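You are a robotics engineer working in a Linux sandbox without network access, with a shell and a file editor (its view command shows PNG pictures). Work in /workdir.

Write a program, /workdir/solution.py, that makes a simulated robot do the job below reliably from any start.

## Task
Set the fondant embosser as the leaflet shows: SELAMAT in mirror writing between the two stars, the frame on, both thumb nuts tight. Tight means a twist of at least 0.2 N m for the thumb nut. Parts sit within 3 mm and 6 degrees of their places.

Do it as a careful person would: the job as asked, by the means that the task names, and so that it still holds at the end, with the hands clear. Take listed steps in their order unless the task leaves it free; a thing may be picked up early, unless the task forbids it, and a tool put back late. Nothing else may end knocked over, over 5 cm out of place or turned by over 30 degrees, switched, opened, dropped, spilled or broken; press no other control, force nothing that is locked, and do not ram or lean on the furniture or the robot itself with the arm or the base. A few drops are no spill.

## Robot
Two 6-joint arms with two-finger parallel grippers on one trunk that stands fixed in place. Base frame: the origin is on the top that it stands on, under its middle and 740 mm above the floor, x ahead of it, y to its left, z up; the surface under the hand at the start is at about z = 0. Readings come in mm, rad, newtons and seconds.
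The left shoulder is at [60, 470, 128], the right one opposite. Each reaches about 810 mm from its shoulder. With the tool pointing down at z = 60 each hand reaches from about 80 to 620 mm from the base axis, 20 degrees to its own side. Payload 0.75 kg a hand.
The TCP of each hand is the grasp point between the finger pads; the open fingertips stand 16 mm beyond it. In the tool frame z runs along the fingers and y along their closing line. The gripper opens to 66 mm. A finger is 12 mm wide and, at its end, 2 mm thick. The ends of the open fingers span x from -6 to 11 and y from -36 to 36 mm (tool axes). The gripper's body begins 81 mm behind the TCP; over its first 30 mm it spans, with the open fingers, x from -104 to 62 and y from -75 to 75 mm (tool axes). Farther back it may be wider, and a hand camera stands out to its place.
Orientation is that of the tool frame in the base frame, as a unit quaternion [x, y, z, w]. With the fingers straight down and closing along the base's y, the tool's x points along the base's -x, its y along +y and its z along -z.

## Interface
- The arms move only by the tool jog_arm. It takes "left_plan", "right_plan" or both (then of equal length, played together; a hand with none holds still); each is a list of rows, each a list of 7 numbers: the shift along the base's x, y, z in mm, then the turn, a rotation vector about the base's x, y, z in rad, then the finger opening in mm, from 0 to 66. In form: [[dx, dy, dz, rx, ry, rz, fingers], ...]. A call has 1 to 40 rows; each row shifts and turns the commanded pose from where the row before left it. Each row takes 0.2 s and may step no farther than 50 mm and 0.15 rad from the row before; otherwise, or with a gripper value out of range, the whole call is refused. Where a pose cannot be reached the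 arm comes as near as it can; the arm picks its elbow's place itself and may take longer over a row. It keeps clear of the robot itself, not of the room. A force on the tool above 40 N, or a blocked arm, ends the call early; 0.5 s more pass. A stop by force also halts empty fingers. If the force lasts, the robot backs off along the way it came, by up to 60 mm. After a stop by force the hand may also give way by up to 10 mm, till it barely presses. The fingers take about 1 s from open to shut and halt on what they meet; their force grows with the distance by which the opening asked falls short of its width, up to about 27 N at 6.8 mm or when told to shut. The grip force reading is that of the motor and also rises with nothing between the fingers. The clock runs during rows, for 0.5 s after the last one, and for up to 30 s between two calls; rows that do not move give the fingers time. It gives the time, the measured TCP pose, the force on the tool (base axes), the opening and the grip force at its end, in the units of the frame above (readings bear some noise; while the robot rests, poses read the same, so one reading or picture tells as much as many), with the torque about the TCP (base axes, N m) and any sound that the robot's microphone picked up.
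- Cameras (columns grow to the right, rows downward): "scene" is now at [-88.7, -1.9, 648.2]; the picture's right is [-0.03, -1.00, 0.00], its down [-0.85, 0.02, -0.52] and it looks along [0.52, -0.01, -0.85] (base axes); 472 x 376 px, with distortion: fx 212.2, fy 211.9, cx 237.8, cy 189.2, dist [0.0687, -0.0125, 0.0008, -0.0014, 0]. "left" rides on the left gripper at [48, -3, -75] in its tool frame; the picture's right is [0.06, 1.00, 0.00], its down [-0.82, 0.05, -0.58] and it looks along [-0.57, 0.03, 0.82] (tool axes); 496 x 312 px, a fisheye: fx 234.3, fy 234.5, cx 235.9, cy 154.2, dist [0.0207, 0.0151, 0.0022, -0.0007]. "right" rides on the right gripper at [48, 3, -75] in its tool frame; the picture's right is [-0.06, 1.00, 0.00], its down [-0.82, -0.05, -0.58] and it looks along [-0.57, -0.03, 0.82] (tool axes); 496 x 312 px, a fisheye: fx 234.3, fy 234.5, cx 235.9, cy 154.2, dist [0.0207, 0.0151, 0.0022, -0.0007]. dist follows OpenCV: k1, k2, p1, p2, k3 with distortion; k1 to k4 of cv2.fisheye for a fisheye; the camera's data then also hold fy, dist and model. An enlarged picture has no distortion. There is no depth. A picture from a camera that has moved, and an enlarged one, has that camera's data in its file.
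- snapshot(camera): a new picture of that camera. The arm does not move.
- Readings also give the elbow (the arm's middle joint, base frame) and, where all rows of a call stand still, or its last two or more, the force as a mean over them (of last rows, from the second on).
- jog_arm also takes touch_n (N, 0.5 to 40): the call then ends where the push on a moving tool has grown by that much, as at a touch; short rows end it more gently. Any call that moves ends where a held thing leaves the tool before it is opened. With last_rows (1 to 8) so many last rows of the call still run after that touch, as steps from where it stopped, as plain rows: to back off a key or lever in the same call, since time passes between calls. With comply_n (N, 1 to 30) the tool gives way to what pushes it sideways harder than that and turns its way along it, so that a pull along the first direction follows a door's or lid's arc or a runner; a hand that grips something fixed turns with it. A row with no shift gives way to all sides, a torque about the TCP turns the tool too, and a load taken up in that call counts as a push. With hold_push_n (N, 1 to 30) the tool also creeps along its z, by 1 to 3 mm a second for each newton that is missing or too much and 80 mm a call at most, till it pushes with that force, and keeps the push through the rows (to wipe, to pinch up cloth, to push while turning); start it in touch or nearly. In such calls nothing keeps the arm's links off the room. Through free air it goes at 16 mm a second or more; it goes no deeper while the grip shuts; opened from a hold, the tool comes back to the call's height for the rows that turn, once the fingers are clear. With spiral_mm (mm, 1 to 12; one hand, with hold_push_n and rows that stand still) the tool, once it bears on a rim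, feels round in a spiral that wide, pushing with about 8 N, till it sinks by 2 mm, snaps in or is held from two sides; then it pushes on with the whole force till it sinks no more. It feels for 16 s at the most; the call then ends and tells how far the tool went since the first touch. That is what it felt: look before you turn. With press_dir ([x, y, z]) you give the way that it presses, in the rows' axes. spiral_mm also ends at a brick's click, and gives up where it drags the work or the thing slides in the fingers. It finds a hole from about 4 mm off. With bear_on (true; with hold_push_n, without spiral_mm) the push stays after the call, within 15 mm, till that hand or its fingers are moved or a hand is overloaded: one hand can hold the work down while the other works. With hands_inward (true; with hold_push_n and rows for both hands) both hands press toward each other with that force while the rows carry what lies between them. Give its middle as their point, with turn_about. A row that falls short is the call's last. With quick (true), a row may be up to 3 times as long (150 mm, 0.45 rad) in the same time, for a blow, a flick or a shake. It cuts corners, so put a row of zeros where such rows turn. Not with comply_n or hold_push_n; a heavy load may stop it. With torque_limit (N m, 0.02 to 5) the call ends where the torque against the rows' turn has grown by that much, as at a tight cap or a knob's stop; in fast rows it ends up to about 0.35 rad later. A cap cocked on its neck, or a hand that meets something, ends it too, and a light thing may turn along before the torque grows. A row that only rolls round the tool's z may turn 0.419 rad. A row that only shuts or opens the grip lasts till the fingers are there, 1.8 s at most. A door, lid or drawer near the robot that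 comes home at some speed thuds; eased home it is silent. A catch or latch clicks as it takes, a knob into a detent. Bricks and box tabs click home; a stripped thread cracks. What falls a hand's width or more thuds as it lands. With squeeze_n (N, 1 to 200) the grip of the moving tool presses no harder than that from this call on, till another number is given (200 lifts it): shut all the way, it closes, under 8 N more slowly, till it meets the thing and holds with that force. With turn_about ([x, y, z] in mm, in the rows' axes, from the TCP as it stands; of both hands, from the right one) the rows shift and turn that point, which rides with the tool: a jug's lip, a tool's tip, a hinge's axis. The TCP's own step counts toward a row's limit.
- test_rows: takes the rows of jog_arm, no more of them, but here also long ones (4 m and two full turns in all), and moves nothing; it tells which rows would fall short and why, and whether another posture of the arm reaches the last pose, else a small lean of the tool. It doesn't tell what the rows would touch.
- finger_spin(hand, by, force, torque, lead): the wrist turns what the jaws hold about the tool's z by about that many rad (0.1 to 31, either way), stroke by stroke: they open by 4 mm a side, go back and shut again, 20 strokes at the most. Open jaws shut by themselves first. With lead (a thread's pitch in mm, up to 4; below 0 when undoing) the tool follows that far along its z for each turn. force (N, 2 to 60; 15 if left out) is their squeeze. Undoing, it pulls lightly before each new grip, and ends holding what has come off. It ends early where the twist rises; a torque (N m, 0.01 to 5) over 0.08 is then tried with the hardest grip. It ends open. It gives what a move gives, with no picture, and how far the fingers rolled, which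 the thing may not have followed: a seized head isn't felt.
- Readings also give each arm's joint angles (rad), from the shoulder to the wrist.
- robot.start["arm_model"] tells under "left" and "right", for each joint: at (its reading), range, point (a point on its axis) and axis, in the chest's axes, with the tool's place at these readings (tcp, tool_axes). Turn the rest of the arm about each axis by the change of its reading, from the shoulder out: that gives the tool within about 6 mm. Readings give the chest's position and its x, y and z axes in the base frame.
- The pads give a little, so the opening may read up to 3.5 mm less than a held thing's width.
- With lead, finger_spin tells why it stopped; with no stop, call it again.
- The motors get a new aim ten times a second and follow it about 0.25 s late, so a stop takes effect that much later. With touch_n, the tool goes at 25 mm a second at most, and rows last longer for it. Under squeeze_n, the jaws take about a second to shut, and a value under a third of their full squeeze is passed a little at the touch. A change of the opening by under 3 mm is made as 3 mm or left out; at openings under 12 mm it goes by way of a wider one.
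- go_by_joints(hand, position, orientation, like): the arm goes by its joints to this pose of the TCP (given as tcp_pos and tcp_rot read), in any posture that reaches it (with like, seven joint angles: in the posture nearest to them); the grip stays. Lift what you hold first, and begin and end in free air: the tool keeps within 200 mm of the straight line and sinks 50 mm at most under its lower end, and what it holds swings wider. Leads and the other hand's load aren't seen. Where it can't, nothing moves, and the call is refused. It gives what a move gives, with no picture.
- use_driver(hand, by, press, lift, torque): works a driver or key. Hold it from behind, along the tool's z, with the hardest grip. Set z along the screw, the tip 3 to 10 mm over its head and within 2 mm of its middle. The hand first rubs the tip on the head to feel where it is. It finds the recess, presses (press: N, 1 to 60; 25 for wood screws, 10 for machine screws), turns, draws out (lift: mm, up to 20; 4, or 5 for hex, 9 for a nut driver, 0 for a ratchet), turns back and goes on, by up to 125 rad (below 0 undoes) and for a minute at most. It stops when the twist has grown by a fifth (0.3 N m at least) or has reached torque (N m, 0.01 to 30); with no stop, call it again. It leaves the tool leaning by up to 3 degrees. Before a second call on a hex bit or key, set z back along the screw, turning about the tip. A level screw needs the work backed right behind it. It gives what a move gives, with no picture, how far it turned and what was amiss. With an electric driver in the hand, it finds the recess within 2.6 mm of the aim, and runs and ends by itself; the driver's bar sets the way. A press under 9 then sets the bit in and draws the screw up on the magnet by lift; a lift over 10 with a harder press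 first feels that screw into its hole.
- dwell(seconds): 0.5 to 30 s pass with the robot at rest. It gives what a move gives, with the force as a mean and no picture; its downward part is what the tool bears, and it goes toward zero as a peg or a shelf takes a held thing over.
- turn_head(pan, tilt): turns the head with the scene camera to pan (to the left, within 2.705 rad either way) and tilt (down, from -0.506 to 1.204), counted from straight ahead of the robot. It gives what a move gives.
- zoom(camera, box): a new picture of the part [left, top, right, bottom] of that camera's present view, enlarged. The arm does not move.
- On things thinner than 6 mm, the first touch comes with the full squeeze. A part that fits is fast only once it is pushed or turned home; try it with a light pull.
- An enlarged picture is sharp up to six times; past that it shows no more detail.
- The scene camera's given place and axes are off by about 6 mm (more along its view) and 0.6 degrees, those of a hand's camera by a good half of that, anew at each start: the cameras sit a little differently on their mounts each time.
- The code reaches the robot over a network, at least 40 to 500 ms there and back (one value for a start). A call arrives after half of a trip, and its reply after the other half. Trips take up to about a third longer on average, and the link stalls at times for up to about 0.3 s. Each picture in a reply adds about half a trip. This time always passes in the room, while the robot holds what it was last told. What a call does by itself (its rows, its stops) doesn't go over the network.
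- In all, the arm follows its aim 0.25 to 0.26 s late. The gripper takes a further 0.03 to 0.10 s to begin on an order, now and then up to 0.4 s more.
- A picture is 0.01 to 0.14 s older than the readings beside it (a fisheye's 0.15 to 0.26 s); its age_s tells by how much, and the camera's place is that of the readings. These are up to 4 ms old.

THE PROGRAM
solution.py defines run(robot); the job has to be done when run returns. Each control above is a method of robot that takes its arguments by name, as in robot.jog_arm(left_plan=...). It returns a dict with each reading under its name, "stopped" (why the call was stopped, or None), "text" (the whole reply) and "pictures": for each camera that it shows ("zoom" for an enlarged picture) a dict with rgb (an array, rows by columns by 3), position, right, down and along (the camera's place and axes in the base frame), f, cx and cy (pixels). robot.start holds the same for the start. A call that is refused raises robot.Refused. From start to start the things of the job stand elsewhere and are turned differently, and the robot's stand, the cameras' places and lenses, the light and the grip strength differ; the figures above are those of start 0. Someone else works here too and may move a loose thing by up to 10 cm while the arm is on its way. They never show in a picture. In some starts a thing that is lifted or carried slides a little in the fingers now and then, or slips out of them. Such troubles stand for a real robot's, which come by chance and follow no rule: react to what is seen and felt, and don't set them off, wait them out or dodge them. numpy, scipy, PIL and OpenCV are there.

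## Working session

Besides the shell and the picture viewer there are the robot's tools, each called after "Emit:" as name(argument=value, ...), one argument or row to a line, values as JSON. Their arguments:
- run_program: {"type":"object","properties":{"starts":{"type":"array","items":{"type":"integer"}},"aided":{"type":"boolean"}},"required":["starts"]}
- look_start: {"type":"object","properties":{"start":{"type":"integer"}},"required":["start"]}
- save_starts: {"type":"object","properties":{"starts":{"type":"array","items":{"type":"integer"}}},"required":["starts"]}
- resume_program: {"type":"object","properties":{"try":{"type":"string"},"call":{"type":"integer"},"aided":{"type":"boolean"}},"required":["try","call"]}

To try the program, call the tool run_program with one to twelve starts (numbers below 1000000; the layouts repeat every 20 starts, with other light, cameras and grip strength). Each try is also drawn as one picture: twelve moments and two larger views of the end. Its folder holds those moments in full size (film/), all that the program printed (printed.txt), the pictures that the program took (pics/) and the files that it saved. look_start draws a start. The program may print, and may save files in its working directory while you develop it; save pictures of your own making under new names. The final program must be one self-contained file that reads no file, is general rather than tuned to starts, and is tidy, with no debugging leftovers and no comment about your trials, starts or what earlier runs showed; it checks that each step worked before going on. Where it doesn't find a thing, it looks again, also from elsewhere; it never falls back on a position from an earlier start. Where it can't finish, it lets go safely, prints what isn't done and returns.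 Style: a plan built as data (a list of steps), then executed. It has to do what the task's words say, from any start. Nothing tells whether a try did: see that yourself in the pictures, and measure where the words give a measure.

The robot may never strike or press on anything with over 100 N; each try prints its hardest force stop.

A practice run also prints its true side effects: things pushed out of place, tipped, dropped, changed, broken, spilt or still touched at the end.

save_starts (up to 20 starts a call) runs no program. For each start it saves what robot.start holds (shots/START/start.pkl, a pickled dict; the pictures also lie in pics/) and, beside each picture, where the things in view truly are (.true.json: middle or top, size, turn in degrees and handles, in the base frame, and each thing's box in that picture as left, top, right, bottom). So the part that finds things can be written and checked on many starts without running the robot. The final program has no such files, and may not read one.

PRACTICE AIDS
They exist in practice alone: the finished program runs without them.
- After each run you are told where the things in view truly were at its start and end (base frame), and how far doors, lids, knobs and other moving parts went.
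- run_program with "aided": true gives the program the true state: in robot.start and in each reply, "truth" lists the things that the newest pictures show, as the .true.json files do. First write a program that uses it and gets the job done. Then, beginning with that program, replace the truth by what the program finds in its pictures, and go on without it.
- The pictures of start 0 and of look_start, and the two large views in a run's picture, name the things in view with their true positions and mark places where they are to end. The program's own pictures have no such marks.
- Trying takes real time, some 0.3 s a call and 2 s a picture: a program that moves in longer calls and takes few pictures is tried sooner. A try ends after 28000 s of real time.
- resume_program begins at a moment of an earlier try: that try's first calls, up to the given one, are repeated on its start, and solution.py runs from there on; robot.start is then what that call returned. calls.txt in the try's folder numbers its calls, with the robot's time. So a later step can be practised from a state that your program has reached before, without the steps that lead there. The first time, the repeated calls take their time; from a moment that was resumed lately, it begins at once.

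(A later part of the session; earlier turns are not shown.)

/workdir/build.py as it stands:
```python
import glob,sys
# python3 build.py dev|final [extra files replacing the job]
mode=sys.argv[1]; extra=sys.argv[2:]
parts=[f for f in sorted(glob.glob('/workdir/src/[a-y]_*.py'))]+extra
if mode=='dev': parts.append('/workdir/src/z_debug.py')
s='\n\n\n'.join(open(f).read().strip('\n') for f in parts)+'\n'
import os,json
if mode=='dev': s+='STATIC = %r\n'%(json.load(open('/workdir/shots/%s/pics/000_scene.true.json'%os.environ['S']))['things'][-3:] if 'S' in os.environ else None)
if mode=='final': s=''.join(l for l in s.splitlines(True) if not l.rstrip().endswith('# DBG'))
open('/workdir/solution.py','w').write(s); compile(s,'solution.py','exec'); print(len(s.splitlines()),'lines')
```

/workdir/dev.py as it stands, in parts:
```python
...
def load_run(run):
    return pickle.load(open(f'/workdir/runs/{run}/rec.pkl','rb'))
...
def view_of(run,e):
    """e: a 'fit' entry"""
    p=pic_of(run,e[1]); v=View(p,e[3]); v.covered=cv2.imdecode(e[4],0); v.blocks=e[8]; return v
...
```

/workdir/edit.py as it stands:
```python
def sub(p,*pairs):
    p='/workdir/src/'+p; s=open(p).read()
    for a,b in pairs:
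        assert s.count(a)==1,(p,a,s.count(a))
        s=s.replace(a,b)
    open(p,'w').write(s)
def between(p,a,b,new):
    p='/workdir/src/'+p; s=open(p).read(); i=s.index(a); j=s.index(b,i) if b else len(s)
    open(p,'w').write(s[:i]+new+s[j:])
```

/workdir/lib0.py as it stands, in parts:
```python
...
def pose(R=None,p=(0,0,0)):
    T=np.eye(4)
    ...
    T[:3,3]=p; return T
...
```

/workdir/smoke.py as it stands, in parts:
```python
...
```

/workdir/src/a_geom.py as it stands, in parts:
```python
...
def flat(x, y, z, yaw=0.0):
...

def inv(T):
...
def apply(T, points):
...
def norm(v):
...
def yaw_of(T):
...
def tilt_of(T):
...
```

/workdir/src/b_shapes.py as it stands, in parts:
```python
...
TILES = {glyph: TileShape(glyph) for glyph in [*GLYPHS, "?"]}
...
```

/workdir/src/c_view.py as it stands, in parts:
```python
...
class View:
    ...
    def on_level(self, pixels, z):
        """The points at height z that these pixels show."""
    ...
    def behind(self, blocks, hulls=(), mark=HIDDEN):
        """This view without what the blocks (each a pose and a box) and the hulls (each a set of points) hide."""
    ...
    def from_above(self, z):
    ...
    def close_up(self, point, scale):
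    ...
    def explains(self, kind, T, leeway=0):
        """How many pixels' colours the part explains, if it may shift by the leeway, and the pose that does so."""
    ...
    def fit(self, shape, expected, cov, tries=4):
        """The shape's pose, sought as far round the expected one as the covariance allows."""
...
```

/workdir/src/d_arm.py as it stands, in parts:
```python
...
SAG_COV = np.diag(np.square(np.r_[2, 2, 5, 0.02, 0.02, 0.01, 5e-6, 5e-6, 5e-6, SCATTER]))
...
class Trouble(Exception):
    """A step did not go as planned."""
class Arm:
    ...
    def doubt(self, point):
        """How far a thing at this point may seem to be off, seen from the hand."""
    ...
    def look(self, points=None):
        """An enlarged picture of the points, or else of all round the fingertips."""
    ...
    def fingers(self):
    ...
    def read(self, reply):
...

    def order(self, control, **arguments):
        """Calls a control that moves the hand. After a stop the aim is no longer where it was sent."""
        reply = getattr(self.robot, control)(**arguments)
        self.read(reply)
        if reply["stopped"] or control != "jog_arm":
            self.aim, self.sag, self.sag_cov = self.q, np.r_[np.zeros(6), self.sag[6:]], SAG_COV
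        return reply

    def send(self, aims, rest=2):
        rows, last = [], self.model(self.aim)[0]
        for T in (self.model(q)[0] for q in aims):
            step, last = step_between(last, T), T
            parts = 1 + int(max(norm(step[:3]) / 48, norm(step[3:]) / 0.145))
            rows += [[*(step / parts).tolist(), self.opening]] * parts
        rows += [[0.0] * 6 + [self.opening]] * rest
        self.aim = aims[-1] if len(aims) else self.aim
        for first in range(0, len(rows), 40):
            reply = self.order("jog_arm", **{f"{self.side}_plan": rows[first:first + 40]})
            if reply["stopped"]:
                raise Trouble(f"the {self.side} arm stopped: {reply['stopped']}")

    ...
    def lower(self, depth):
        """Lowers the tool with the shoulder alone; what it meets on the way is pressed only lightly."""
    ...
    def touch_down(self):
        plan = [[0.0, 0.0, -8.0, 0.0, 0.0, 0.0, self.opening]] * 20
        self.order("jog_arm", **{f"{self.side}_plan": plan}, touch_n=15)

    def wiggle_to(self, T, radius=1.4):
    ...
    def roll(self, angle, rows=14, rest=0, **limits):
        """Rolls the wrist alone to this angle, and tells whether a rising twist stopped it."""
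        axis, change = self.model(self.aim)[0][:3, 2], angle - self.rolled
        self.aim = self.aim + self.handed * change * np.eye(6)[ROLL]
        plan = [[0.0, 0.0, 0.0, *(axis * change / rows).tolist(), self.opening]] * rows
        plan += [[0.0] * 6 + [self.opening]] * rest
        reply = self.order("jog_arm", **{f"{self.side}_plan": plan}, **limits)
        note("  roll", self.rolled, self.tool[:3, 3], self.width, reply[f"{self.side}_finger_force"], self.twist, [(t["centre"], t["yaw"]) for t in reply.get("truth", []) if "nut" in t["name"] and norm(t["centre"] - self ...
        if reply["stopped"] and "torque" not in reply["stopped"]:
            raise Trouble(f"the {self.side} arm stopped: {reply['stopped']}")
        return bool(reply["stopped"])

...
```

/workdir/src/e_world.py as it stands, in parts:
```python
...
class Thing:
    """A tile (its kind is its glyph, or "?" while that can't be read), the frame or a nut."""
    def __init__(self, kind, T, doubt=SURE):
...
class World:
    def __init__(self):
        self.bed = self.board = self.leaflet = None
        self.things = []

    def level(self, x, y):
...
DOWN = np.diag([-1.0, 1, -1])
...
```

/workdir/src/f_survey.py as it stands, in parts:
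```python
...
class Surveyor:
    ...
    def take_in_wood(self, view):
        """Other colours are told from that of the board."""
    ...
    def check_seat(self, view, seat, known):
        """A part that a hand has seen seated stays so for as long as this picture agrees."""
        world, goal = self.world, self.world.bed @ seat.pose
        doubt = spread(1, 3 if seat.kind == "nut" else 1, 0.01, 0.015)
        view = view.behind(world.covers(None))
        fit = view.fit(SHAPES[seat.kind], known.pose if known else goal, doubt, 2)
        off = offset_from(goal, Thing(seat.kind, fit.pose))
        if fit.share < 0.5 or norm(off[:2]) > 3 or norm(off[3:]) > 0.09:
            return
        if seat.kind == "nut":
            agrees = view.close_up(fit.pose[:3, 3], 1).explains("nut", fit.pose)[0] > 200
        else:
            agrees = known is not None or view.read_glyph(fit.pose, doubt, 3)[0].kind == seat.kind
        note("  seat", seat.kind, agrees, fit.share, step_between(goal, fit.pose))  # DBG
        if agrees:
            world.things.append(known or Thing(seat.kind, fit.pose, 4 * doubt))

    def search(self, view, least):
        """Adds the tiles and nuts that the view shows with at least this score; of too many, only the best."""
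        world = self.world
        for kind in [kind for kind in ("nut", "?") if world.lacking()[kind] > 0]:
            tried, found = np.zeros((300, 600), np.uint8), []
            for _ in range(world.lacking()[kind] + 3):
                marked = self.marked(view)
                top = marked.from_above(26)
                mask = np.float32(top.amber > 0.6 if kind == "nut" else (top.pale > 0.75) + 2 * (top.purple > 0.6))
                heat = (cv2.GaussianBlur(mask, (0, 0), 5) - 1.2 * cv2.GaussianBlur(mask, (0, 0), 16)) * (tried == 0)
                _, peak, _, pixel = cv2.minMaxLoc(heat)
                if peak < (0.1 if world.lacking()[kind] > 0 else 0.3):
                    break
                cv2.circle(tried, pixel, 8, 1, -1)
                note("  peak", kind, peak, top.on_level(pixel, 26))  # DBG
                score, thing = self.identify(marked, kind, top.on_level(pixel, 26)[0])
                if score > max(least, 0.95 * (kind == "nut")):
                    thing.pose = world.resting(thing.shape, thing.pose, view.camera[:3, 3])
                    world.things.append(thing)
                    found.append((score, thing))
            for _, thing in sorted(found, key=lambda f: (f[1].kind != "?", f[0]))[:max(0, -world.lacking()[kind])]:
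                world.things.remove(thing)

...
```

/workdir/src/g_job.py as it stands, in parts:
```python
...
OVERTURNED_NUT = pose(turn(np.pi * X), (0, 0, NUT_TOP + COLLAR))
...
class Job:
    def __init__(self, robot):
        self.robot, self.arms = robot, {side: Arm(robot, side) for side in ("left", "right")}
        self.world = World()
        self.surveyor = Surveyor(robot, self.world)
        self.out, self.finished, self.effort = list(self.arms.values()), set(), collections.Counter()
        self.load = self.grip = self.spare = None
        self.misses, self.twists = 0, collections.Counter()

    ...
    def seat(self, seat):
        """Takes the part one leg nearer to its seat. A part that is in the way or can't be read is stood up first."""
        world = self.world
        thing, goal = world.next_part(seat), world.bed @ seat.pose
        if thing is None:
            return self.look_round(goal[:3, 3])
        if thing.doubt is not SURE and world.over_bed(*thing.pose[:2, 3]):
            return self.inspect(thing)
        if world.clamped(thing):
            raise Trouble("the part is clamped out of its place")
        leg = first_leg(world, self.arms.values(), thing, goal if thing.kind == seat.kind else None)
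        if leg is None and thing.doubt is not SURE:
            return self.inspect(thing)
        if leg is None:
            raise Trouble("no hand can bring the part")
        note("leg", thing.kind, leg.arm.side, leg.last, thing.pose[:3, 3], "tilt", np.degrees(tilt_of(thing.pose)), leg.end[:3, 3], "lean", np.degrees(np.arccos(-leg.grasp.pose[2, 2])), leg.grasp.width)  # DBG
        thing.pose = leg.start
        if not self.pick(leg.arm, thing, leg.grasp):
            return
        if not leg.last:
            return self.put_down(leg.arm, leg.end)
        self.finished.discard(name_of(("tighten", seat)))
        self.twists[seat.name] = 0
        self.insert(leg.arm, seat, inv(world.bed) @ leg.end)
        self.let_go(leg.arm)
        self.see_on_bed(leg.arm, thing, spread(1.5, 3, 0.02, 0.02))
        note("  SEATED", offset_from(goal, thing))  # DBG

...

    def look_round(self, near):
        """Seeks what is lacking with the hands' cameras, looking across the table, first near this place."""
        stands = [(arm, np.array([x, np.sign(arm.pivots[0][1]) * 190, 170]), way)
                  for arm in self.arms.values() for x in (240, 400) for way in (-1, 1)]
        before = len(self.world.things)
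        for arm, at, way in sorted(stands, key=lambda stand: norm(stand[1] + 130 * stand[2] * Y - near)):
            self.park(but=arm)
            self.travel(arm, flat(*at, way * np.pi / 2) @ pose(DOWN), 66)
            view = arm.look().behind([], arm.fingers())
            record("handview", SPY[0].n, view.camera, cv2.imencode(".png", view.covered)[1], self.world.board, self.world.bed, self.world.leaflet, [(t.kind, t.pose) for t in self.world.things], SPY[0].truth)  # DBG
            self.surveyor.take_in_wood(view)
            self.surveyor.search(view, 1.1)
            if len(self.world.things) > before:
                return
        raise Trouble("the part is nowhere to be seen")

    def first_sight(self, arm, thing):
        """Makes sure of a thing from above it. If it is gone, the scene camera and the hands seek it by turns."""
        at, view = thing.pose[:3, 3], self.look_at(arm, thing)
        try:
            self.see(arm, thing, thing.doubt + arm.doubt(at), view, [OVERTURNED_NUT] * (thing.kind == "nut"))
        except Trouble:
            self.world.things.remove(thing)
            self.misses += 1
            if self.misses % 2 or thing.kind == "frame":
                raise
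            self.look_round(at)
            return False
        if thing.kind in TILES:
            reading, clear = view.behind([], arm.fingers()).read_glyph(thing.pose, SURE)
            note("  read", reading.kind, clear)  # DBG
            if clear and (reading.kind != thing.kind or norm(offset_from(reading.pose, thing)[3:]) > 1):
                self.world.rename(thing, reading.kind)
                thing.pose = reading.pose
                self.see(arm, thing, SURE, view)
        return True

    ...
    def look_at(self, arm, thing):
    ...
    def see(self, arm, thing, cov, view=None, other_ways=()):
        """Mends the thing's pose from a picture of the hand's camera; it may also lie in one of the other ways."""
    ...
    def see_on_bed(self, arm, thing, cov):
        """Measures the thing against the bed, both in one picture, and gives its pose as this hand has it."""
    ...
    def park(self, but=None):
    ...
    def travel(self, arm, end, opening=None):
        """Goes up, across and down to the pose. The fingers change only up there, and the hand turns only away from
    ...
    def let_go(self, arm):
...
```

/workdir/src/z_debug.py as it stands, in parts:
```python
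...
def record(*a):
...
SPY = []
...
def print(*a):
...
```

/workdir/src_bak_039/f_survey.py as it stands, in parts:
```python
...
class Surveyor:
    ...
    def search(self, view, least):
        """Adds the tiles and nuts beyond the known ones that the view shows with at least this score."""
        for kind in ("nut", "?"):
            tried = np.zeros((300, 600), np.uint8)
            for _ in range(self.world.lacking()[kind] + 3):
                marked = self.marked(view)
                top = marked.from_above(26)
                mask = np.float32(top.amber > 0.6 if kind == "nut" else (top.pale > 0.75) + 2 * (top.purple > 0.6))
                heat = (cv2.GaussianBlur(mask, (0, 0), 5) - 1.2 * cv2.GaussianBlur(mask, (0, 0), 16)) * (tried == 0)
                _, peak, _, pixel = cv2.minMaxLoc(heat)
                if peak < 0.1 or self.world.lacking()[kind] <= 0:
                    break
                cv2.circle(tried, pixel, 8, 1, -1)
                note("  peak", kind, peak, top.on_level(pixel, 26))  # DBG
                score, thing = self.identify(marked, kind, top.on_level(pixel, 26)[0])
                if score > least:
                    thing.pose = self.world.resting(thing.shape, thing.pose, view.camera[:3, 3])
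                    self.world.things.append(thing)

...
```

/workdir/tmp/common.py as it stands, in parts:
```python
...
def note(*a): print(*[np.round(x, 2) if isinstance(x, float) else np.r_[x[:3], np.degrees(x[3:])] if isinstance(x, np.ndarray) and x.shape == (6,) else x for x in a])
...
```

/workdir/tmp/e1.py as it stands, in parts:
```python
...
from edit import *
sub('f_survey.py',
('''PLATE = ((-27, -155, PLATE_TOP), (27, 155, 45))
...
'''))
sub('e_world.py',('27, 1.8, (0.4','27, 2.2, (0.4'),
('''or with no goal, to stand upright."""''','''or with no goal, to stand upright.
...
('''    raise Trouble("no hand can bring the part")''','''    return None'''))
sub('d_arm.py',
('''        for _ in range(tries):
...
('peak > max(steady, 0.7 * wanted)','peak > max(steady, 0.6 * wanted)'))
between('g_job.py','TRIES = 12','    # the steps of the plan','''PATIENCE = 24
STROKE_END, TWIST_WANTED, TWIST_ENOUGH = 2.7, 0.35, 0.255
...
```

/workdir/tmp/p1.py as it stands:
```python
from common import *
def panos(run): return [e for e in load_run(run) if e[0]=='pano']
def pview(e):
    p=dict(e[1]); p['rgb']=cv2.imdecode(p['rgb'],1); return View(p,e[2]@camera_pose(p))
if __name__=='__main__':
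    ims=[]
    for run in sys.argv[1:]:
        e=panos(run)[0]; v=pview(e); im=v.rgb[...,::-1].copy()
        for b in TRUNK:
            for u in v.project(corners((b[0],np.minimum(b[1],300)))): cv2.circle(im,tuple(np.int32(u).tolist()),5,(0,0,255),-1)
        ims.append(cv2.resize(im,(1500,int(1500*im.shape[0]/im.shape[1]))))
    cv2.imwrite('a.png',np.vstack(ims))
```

View /workdir/tmp/a.png

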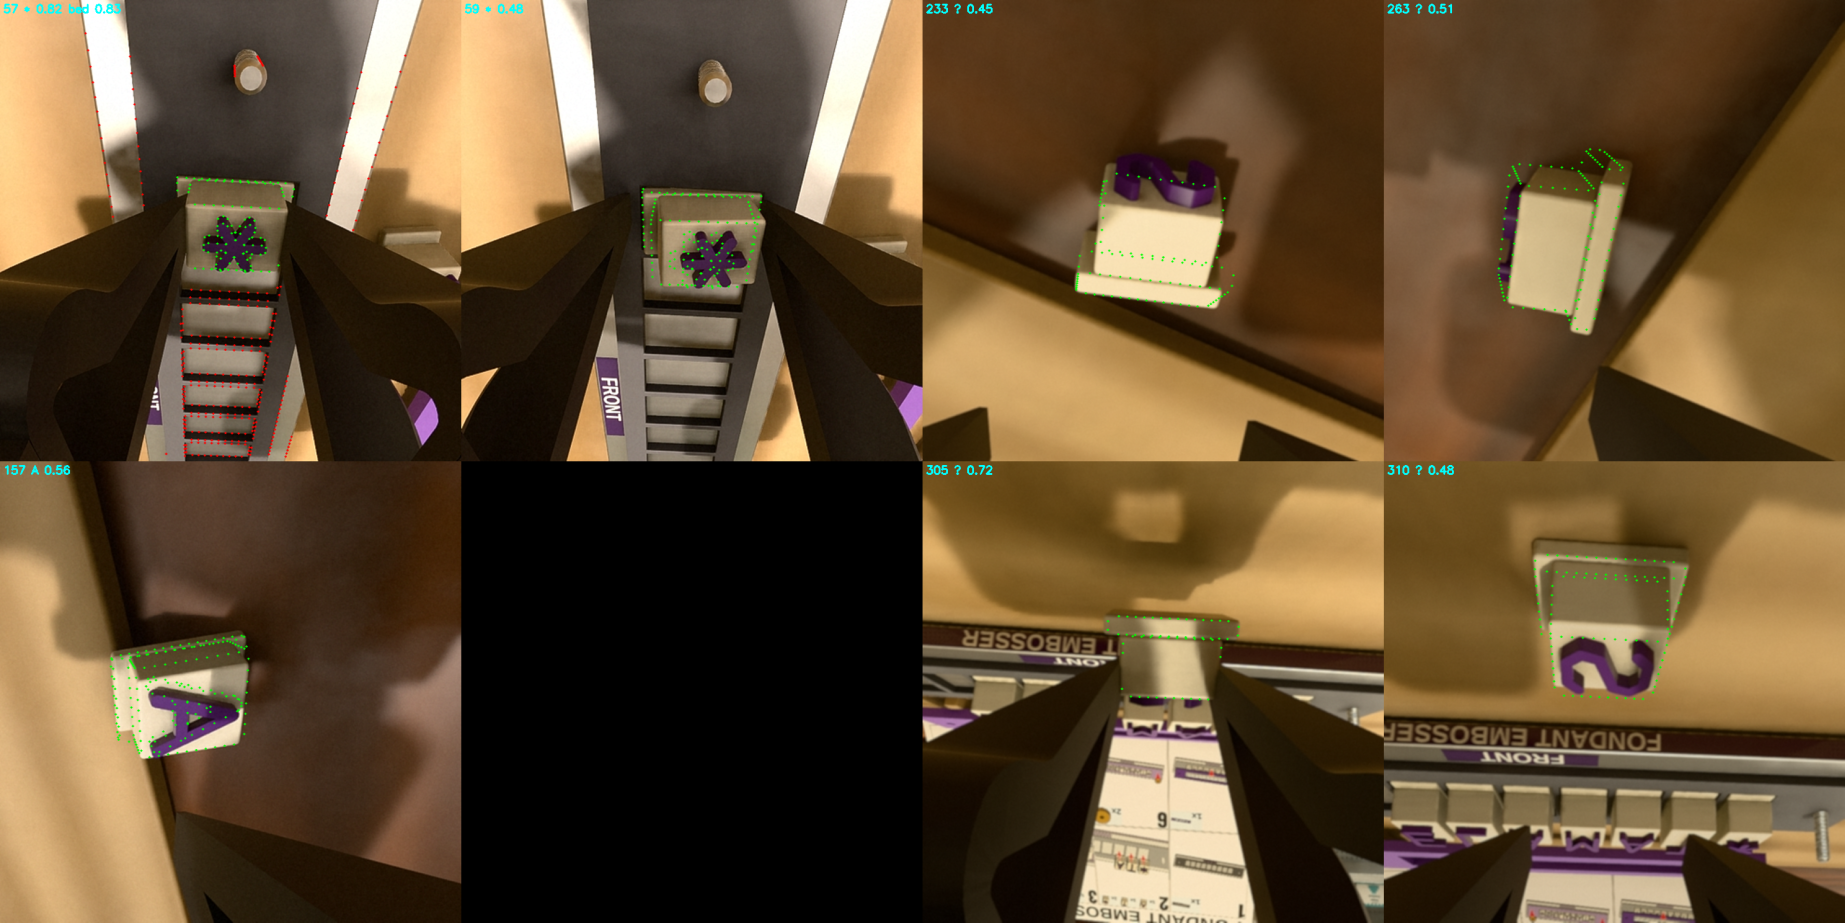

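```bash
cd /workdir/tmp && python3 - <<'E'
from common import *
for run,a,b,nm in (('043_start105',55,62,'star'),):
  R=load_run(run)
  for c in R:
    if c[0]=='call' and a<=c[1]<=b:
        r=c[4]; s='left'
        print(c[1],c[2],r.get('time'),r.get(s+'_tcp_pos'),r.get(s+'_gripper_width'),r.get(s+'_finger_force'),r.get(s+'_contact_force'),[(t['centre'],t['yaw'],t['tilt']) for t in r.get('truth',[]) if nm in t['name'] and t['centre'][1]>0])
import re
for f in sorted(glob.glob('/workdir/runs/04[03]_*/notes.txt')):
    L=open(f).read().split('\n'); out=[]
    for i,l in enumerate(L):
        if l.startswith('  OFF') and not any(x.startswith('  OFF') or x.startswith('  settle') for x in L[i+1:i+4]): out.append(L[i+1].split()[3] if L[i+1].startswith('  see') else L[i+1][:10])
    print(f[14:27],*out)
E
sed -n '/see \* 59/,+45p' ../runs/043_start105/notes.txt | grep -v "peak\|found" | cut -c1-150 | head -20
```

```text
55 jog_arm 121.4 [306.1, 61.9, 58.4] 24.8 33.5 [0.7, -0.9, 2.1] [([306.0, 63.0, 46.0], 90.0, 1)]
56 jog_arm 123.5 [305.1, 62.5, 50.8] 24.8 33.3 [-1.4, 0.3, 3.7] [([305.0, 63.0, 39.0], 90.0, 1)]
57 zoom None None None None None [([305.0, 63.0, 39.0], 90.0, 1)]
58 jog_arm 125.2 [304.2, 64.0, 47.8] 37.8 0.1 [-2.6, 5.6, 2.0] [([307.0, 63.0, 40.0], 90.0, 8)]
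59 zoom None None None None None [([307.0, 63.0, 40.0], 90.0, 8)]
60 jog_arm 126.8 [304.5, 65.4, 90.5] 37.8 0.1 [-0.6, 0.4, -2.7] [([305.0, 63.0, 38.0], 90.0, 0)]
61 jog_arm 132.2 [291.0, 392.2, 298.7] 65.9 0.0 [-0.4, -0.9, -4.1] [([305.0, 63.0, 38.0], 90.0, 0)]
62 snapshot None None None None None [([305.0, 63.0, 38.0], 90.0, 0)]
040_start21/n 0.81 0.78 0.79 0.73 0.79 0.74 0.76 0.76 0.78 0.82 0.78 0.72
040_start22/n 0.81 0.8 0.8 0.8 0.78 0.77 0.78 0.79 0.79 0.84 0.77 0.76
040_start24/n 0.8 0.8 0.78 0.81 0.77 0.8 0.81 0.82 0.8 0.84 0.77 0.76
040_start35/n 0.81 0.57 0.8 0.66 0.82 0.8 0.74 0.79 0.79 0.79 0.83 0.76 0.76
040_start36/n 0.81 0.75 0.75 0.78 0.78 0.76 0.75 0.78 0.78 0.81 0.76
040_start38/n 0.83 0.78 0.81 0.77 0.81 0.75 0.79 0.8 0.8 0.83 0.79 0.77
040_start39/n 0.78 0.82 0.77 0.79 0.78 0.81 0.78 0.79 0.79 0.85 0.78
040_start47/n 0.81 0.78 0.77 0.81 0.8 0.78 0.8 0.81 0.78 0.83 0.78 0.76
043_start100/ 0.79 0.78 0.79 0.79 0.8 0.76 0.81 0.78 0.81 0.85 0.78 0.73
043_start101/ 0.81 0.8 0.8 0.77 0.81 0.78 0.78 0.8 0.8 0.85 0.78 0.75
043_start102/ 0.77 0.78 0.8 0.78 0.79 0.79 0.8 0.8 0.79 0.85 0.77 0.73
043_start103/ 0.77 0.78 0.8 0.78 0.8 0.8 0.65 0.79 0.79 0.85 0.75 0.76
043_start104/ 0.8 0.76 0.78 0.78 0.8 0.75 0.78 0.78 0.78 0.84 0.77 0.77
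043_start105/ 0.48 0.8 0.78 0.79 0.8 0.8 0.79 0.8 0.81 0.85 0.79 0.71
043_start106/ 0.78 0.78 0.77 0.77 0.79 0.78 0.8 0.8 0.79 0.85 0.76 0.73
043_start107/ 0.8 0.77 0.78 0.82 0.8 0.77 0.81 0.82 0.81 0.85 0.75 0.78
043_start108/ 0.79 0.75 0.78 0.81 0.8 0.81 0.8 0.81 0.82 0.83 0.75 0.77
043_start109/ 0.79 0.79 0.77 0.73 0.77 0.71 0.77 0.79 0.77 0.83 0.77 0.7
043_start110/ 0.82 0.8 0.8 0.82 0.8 0.8 0.77 0.81 0.81 0.85 0.75 0.77
043_start111/ 0.79 0.77 0.79 0.81 0.79 0.77 0.78 0.79 0.82 0.82 0.74 0.77
  see * 59 0.48 [ 0.81 -0.62  1.03 -0.38 -0.    0.81]
TROUBLE the part is not where it was 
STEP free_hands both hands 59 125.2
STEP survey the parts 61 132.2
CALL 62 snapshot {'camera': 'scene'} taken
bed 0.81 [317.02 -37.55  13.86   0.04  -0.03  -0.02]
frame 0.84 [435.94 -37.42  25.63   0.21  -0.62   0.15]
  seat * True 0.66 [  -0.74    0.87    0.68   -0.59    1.21 -179.59]
STEP seat the T in pocket 2 77 132.2
leg T right True [ 197.43 -281.79   14.62] tilt 1.54 [317.04  36.25  26.  ] lean 0.0 26
  see T 80 0.8 [-3.22  1.52 -0.99 -0.6   2.52 -0.6 ]
  read T True
  see T 82 0.82 [-0.29 -0.03  0.27  0.16  0.03 -0.14]
  settle 1 0.88 [ 0.15  1.03 -0.2   0.77 -0.37 -0.28]
  settle 3 0.91 [-0.35  1.3   0.77  0.35 -0.28  0.03]
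  width 24.8
```

```bash
cd /workdir && python3 - <<'E'
from edit import *
sub('f_survey.py',("""                if score > max(least, 0.95 * (kind == "nut")):
""","""                if score > least:
"""),('''            agrees = view.close_up(fit.pose[:3, 3], 1).explains("nut", fit.pose)[0] > 200
''','''            agrees = fit.share > 0.6
'''),('''            tried, found = np.zeros((300, 600), np.uint8), []
''','''            tried, found = np.uint8(~world.on_table(grid)).reshape(top.covered.shape), []
'''),('''        world = self.world
        for kind in [kind for kind in ("nut", "?")''','''        world, top = self.world, view.from_above(26)
        grid = top.on_level(np.indices(top.size).T, 26)
        for kind in [kind for kind in ("nut", "?")'''))
sub('e_world.py',('''    def __init__(self):
        self.bed = self.board = self.leaflet = None
        self.things = []
''','''    def __init__(self, feet):
        self.bed = self.board = self.leaflet = None
        self.feet, self.things = feet, []

    def on_table(self, points):
        """Which points lie on the table round the board, and off the arms' feet."""
        off_feet = [np.linalg.norm((points - foot)[:, :2], axis=1) > 115 for foot in self.feet]
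        return np.all(off_feet, 0) & (np.abs(apply(inv(self.board), points)[:, 1]) < 530)
'''))
sub('d_arm.py',('''        """Calls a control that moves the hand. After a stop the aim is no longer where it was sent."""
        reply = getattr(self.robot, control)(**arguments)
        self.read(reply)
        if reply["stopped"] or control != "jog_arm":
            self.aim, self.sag, self.sag_cov = self.q, np.r_[np.zeros(6), self.sag[6:]], SAG_COV
        return reply
''','''        """Plays the rows. After a stop, or a row out of reach, the aim is no longer where it was sent."""
        reply = self.robot.jog_arm(**{f"{self.side}_plan": rows}, **limits)
        self.read(reply)
        if reply["stopped"] or "out of reach" in reply["text"]:
            self.forget_aim()
        return reply

    def forget_aim(self):
        self.aim, self.sag, self.sag_cov = self.q, np.r_[np.zeros(6), self.sag[6:]], SAG_COV
'''),('def order(self, control, **arguments):','def jog(self, rows, **limits):'),
('self.order("jog_arm", **{f"{self.side}_plan": rows[first:first + 40]})','self.jog(rows[first:first + 40])'),
('''        plan = [[0.0, 0.0, -8.0, 0.0, 0.0, 0.0, self.opening]] * 20
        self.order("jog_arm", **{f"{self.side}_plan": plan}, touch_n=15)
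''','''        self.jog([[0.0, 0.0, -8.0, 0.0, 0.0, 0.0, self.opening]] * 20, touch_n=15)
'''),('self.order("jog_arm", **{f"{self.side}_plan": plan}, **limits)','self.jog(plan, **limits)'))
sub('g_job.py',('self.world = World()','self.world = World([arm.pivots[0] for arm in self.arms.values()])'))
between('g_job.py','    def look_round(self, near):','        if thing.kind in TILES:','''    def look_here(self, arm):
        """Seeks what is lacking with the hand's camera, where it is; tells whether anything was found."""
        view, before = arm.look().behind([], arm.fingers()), len(self.world.things)
        record("handview", SPY[0].n, view.camera, cv2.imencode(".png", view.covered)[1], self.world.board, self.world.bed, self.world.leaflet, [(t.kind, t.pose) for t in self.world.things], SPY[0].truth)  # DBG
        self.surveyor.take_in_wood(view)
        self.surveyor.search(view, 1.1)
        return len(self.world.things) > before

    def look_round(self, near):
        """Seeks what is lacking with the hands' cameras, looking across the table, first near this place."""
        stands = [(arm, np.array([x, np.sign(arm.pivots[0][1]) * 190, 170]), way)
                  for arm in self.arms.values() for x in (240, 400) for way in (-1, 1)]
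        for arm, at, way in sorted(stands, key=lambda stand: norm(stand[1] + 130 * stand[2] * Y - near)):
            self.park(but=arm)
            self.travel(arm, flat(*at, way * np.pi / 2) @ pose(DOWN), 66)
            if self.look_here(arm):
                return
        raise Trouble("the part is nowhere to be seen")

    def first_sight(self, arm, thing):
        """Makes sure of a thing from above it. If it isn't there as expected, it is sought, by turns: from here and
        then with the scene camera, or with both hands from elsewhere."""
        at, view = thing.pose[:3, 3], self.look_at(arm, thing)
        try:
            self.see(arm, thing, thing.doubt + arm.doubt(at), view, [OVERTURNED_NUT] * (thing.kind == "nut"))
        except Trouble:
            self.world.things.remove(thing)
            self.misses += 1
            if thing.kind == "frame" or self.misses % 2 and not self.look_here(arm):
                raise
            if not self.misses % 2:
                self.look_round(at)
            return False
''')
sub('g_job.py',('''        self.let_go(leg.arm)
        self.see_on_bed(''','''        self.let_go(leg.arm)
        leg.arm.lower(-5)
        self.see_on_bed('''))
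E
cd tmp && sed -i 's/World()/World(FEET)/' *.py && echo "FEET=[np.array([60,470,128.]),np.array([60,-470,128.])]" >> common.py && cat > h1.py <<'E'
from p1 import *
import dev
def nt(*a):
    if a[0]=='  found': note(*a)
dev.note=nt
a=sys.argv[1:]
for run,n in zip(a[::2],map(int,a[1::2])):
    R=load_run(run); i=[k for k,e in enumerate(R) if e[0]=='fit' and e[1]==n][0]; f=R[i]
    e=[e for e in R[i:] if e[0] in('pano','handview')][0]
    w=World(FEET); S=Surveyor(None,w); w.board,w.bed=(e[3],e[4]) if e[0]=='pano' else (e[4],e[5])
    w.things=[Thing(t[0],t[1]) for t in (e[5] if e[0]=='pano' else e[7])]; k=len(w.things)
    v=view_of(run,f); v.blocks=[]; S.take_in_wood(v); S.search(v,1.1)
    tr=[c for c in R if c[0]=='call' and c[1]==n][0][4]['truth']
    print(run,n,[(t.kind,apply(t.pose,12*Z).round(),round(np.degrees(tilt_of(t.pose))),round(np.degrees(yaw_of(t.pose)))) for t in w.things[k:]],[(t['name'],t['centre'],t['tilt'],t['yaw']+90) for t in tr if 'tile' in t['name']])
E
python3 h1.py 043_start103 233 043_start103 263 043_start105 157 043_start101 256 043_start109 72
```

```text
  found S 1.88 ('?', 1, 1.03, 3) ('S', 91, 1.94, 17)
043_start103 233 [('S', array([514., 231.,  11.]), 91, 108)] [('star tile', [305.0, 63.0, 38.0], 0, 0.0), ('letter t tile', [304.0, 38.0, 38.0], 0, 0.0), ('letter a tile', [305.0, 13.0, 38.0], 0, 0.0), ('letter m tile', [305.0, -11.0, 38.0], 0, 0.0), ('letter a tile', [305.0, -36.0, 38.0], 0, 0.0), ('letter l tile', [305.0, -60.0, 38.0], 0, 0.0), ('letter e tile', [305.0, -84.0, 38.0], 0, 0.0), ('letter s tile', [501.0, 231.0, 10.0], 90, 85.0), ('star tile', [353.0, -339.0, 26.0], 0, 59.0)]
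043_start103 263 [] [('star tile', [305.0, 63.0, 38.0], 0, 0.0), ('letter t tile', [304.0, 38.0, 38.0], 0, 0.0), ('letter a tile', [305.0, 13.0, 38.0], 0, 0.0), ('letter m tile', [305.0, -11.0, 38.0], 0, 0.0), ('letter a tile', [305.0, -36.0, 38.0], 0, 0.0), ('letter l tile', [305.0, -60.0, 38.0], 0, 0.0), ('letter e tile', [305.0, -84.0, 38.0], 0, 0.0), ('letter s tile', [501.0, 231.0, 10.0], 90, 85.0), ('star tile', [353.0, -339.0, 26.0], 0, 59.0)]
  found A 1.49 ('?', 1, 1.02, 2) ('?', 90, 0.83, 3) ('?', 179, 0.87, 0) ('A', 30, 1.61, 36)
043_start105 157 [('A', array([170., 130.,  19.]), 30, 168)] [('star tile', [305.0, 63.0, 38.0], 0, 180.0), ('letter t tile', [305.0, 38.0, 38.0], 0, 0.0), ('letter a tile', [305.0, 14.0, 38.0], 0, -1.0), ('letter m tile', [305.0, -11.0, 38.0], 0, 0.0), ('letter a tile', [157.0, 132.0, 19.0], 30, 167.0), ('letter l tile', [212.0, -383.0, 26.0], 0, 240.0), ('letter e tile', [289.0, 265.0, 26.0], 0, 183.0), ('letter s tile', [322.0, 217.0, 26.0], 0, 146.0), ('star tile', [288.0, -390.0, 26.0], 0, 62.0)]
  found ? 0.52 ('?', 1, 0.48, 2) ('?', 89, 0.39, 0) ('?', 179, 0.49, 0) ('?', 22, 0.64, 2)
043_start101 256 [] [('star tile', [305.0, 63.0, 38.0], 0, 0.0), ('letter t tile', [306.0, 38.0, 38.0], 0, 0.0), ('letter a tile', [305.0, 14.0, 38.0], 0, 0.0), ('letter m tile', [304.0, -10.0, 38.0], 0, 0.0), ('letter a tile', [305.0, -35.0, 38.0], 0, 0.0), ('letter l tile', [305.0, -60.0, 38.0], 0, 0.0), ('letter e tile', [305.0, -84.0, 38.0], 0, 0.0), ('letter s tile', [380.0, 273.0, 26.0], 0, 80.0), ('star tile', [329.0, -350.0, 26.0], 0, 103.0)]
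  found ? 0.93 ('?', 1, 0.81, 9) ('?', 90, 0.68, 1) ('?', 179, 0.59, 0) ('?', 29, 1.05, 0)
  found ? 0.93 ('?', 0, 0.79, 4) ('?', 90, 0.64, 1) ('?', 179, 0.72, 0) ('?', 30, 1.05, 0)
043_start109 72 [] [('star tile', [305.0, 63.0, 38.0], 0, 0.0), ('letter t tile', [241.0, -89.0, 26.0], 0, -77.0), ('letter a tile', [370.0, 51.0, 26.0], 0, 264.0), ('letter m tile', [347.0, -228.0, 26.0], 0, -3.0), ('letter a tile', [202.0, 21.0, 26.0], 0, 209.0), ('letter l tile', [217.0, -213.0, 26.0], 0, 137.0), ('letter e tile', [394.0, 317.0, 26.0], 0, -7.0), ('letter s tile', [452.0, 259.0, 26.0], 0, -67.0), ('star tile', [381.0, -373.0, 26.0], 0, 258.0)]
```

```bash
cd /workdir && ls && wc src/*.py && python3 build.py dev && python3 smoke.py
```

```text
build.py
bundle.py
cal2.py
cal_arm.py
cal_bed.py
cal_tile.py
dev.py
edit.py
kin.py
lib0.py
mont.py
pics
plot.py
runs
shots
smoke.py
solution.py
src
src_bak_039
src_bak_043
start0
tmp
v0.py
  109   393  2872 src/a_geom.py
  229  1616 10963 src/b_shapes.py
  249  1749 14455 src/c_view.py
  312  1985 16009 src/d_arm.py
  322  2451 17087 src/e_world.py
  235  1546 13484 src/f_survey.py
  396  2114 19033 src/g_job.py
   51   269  2329 src/z_debug.py
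 1903 12123 96232 total
1918 lines
calls 0 pictures 0 cpu 0
smoke ok jog_arm
```

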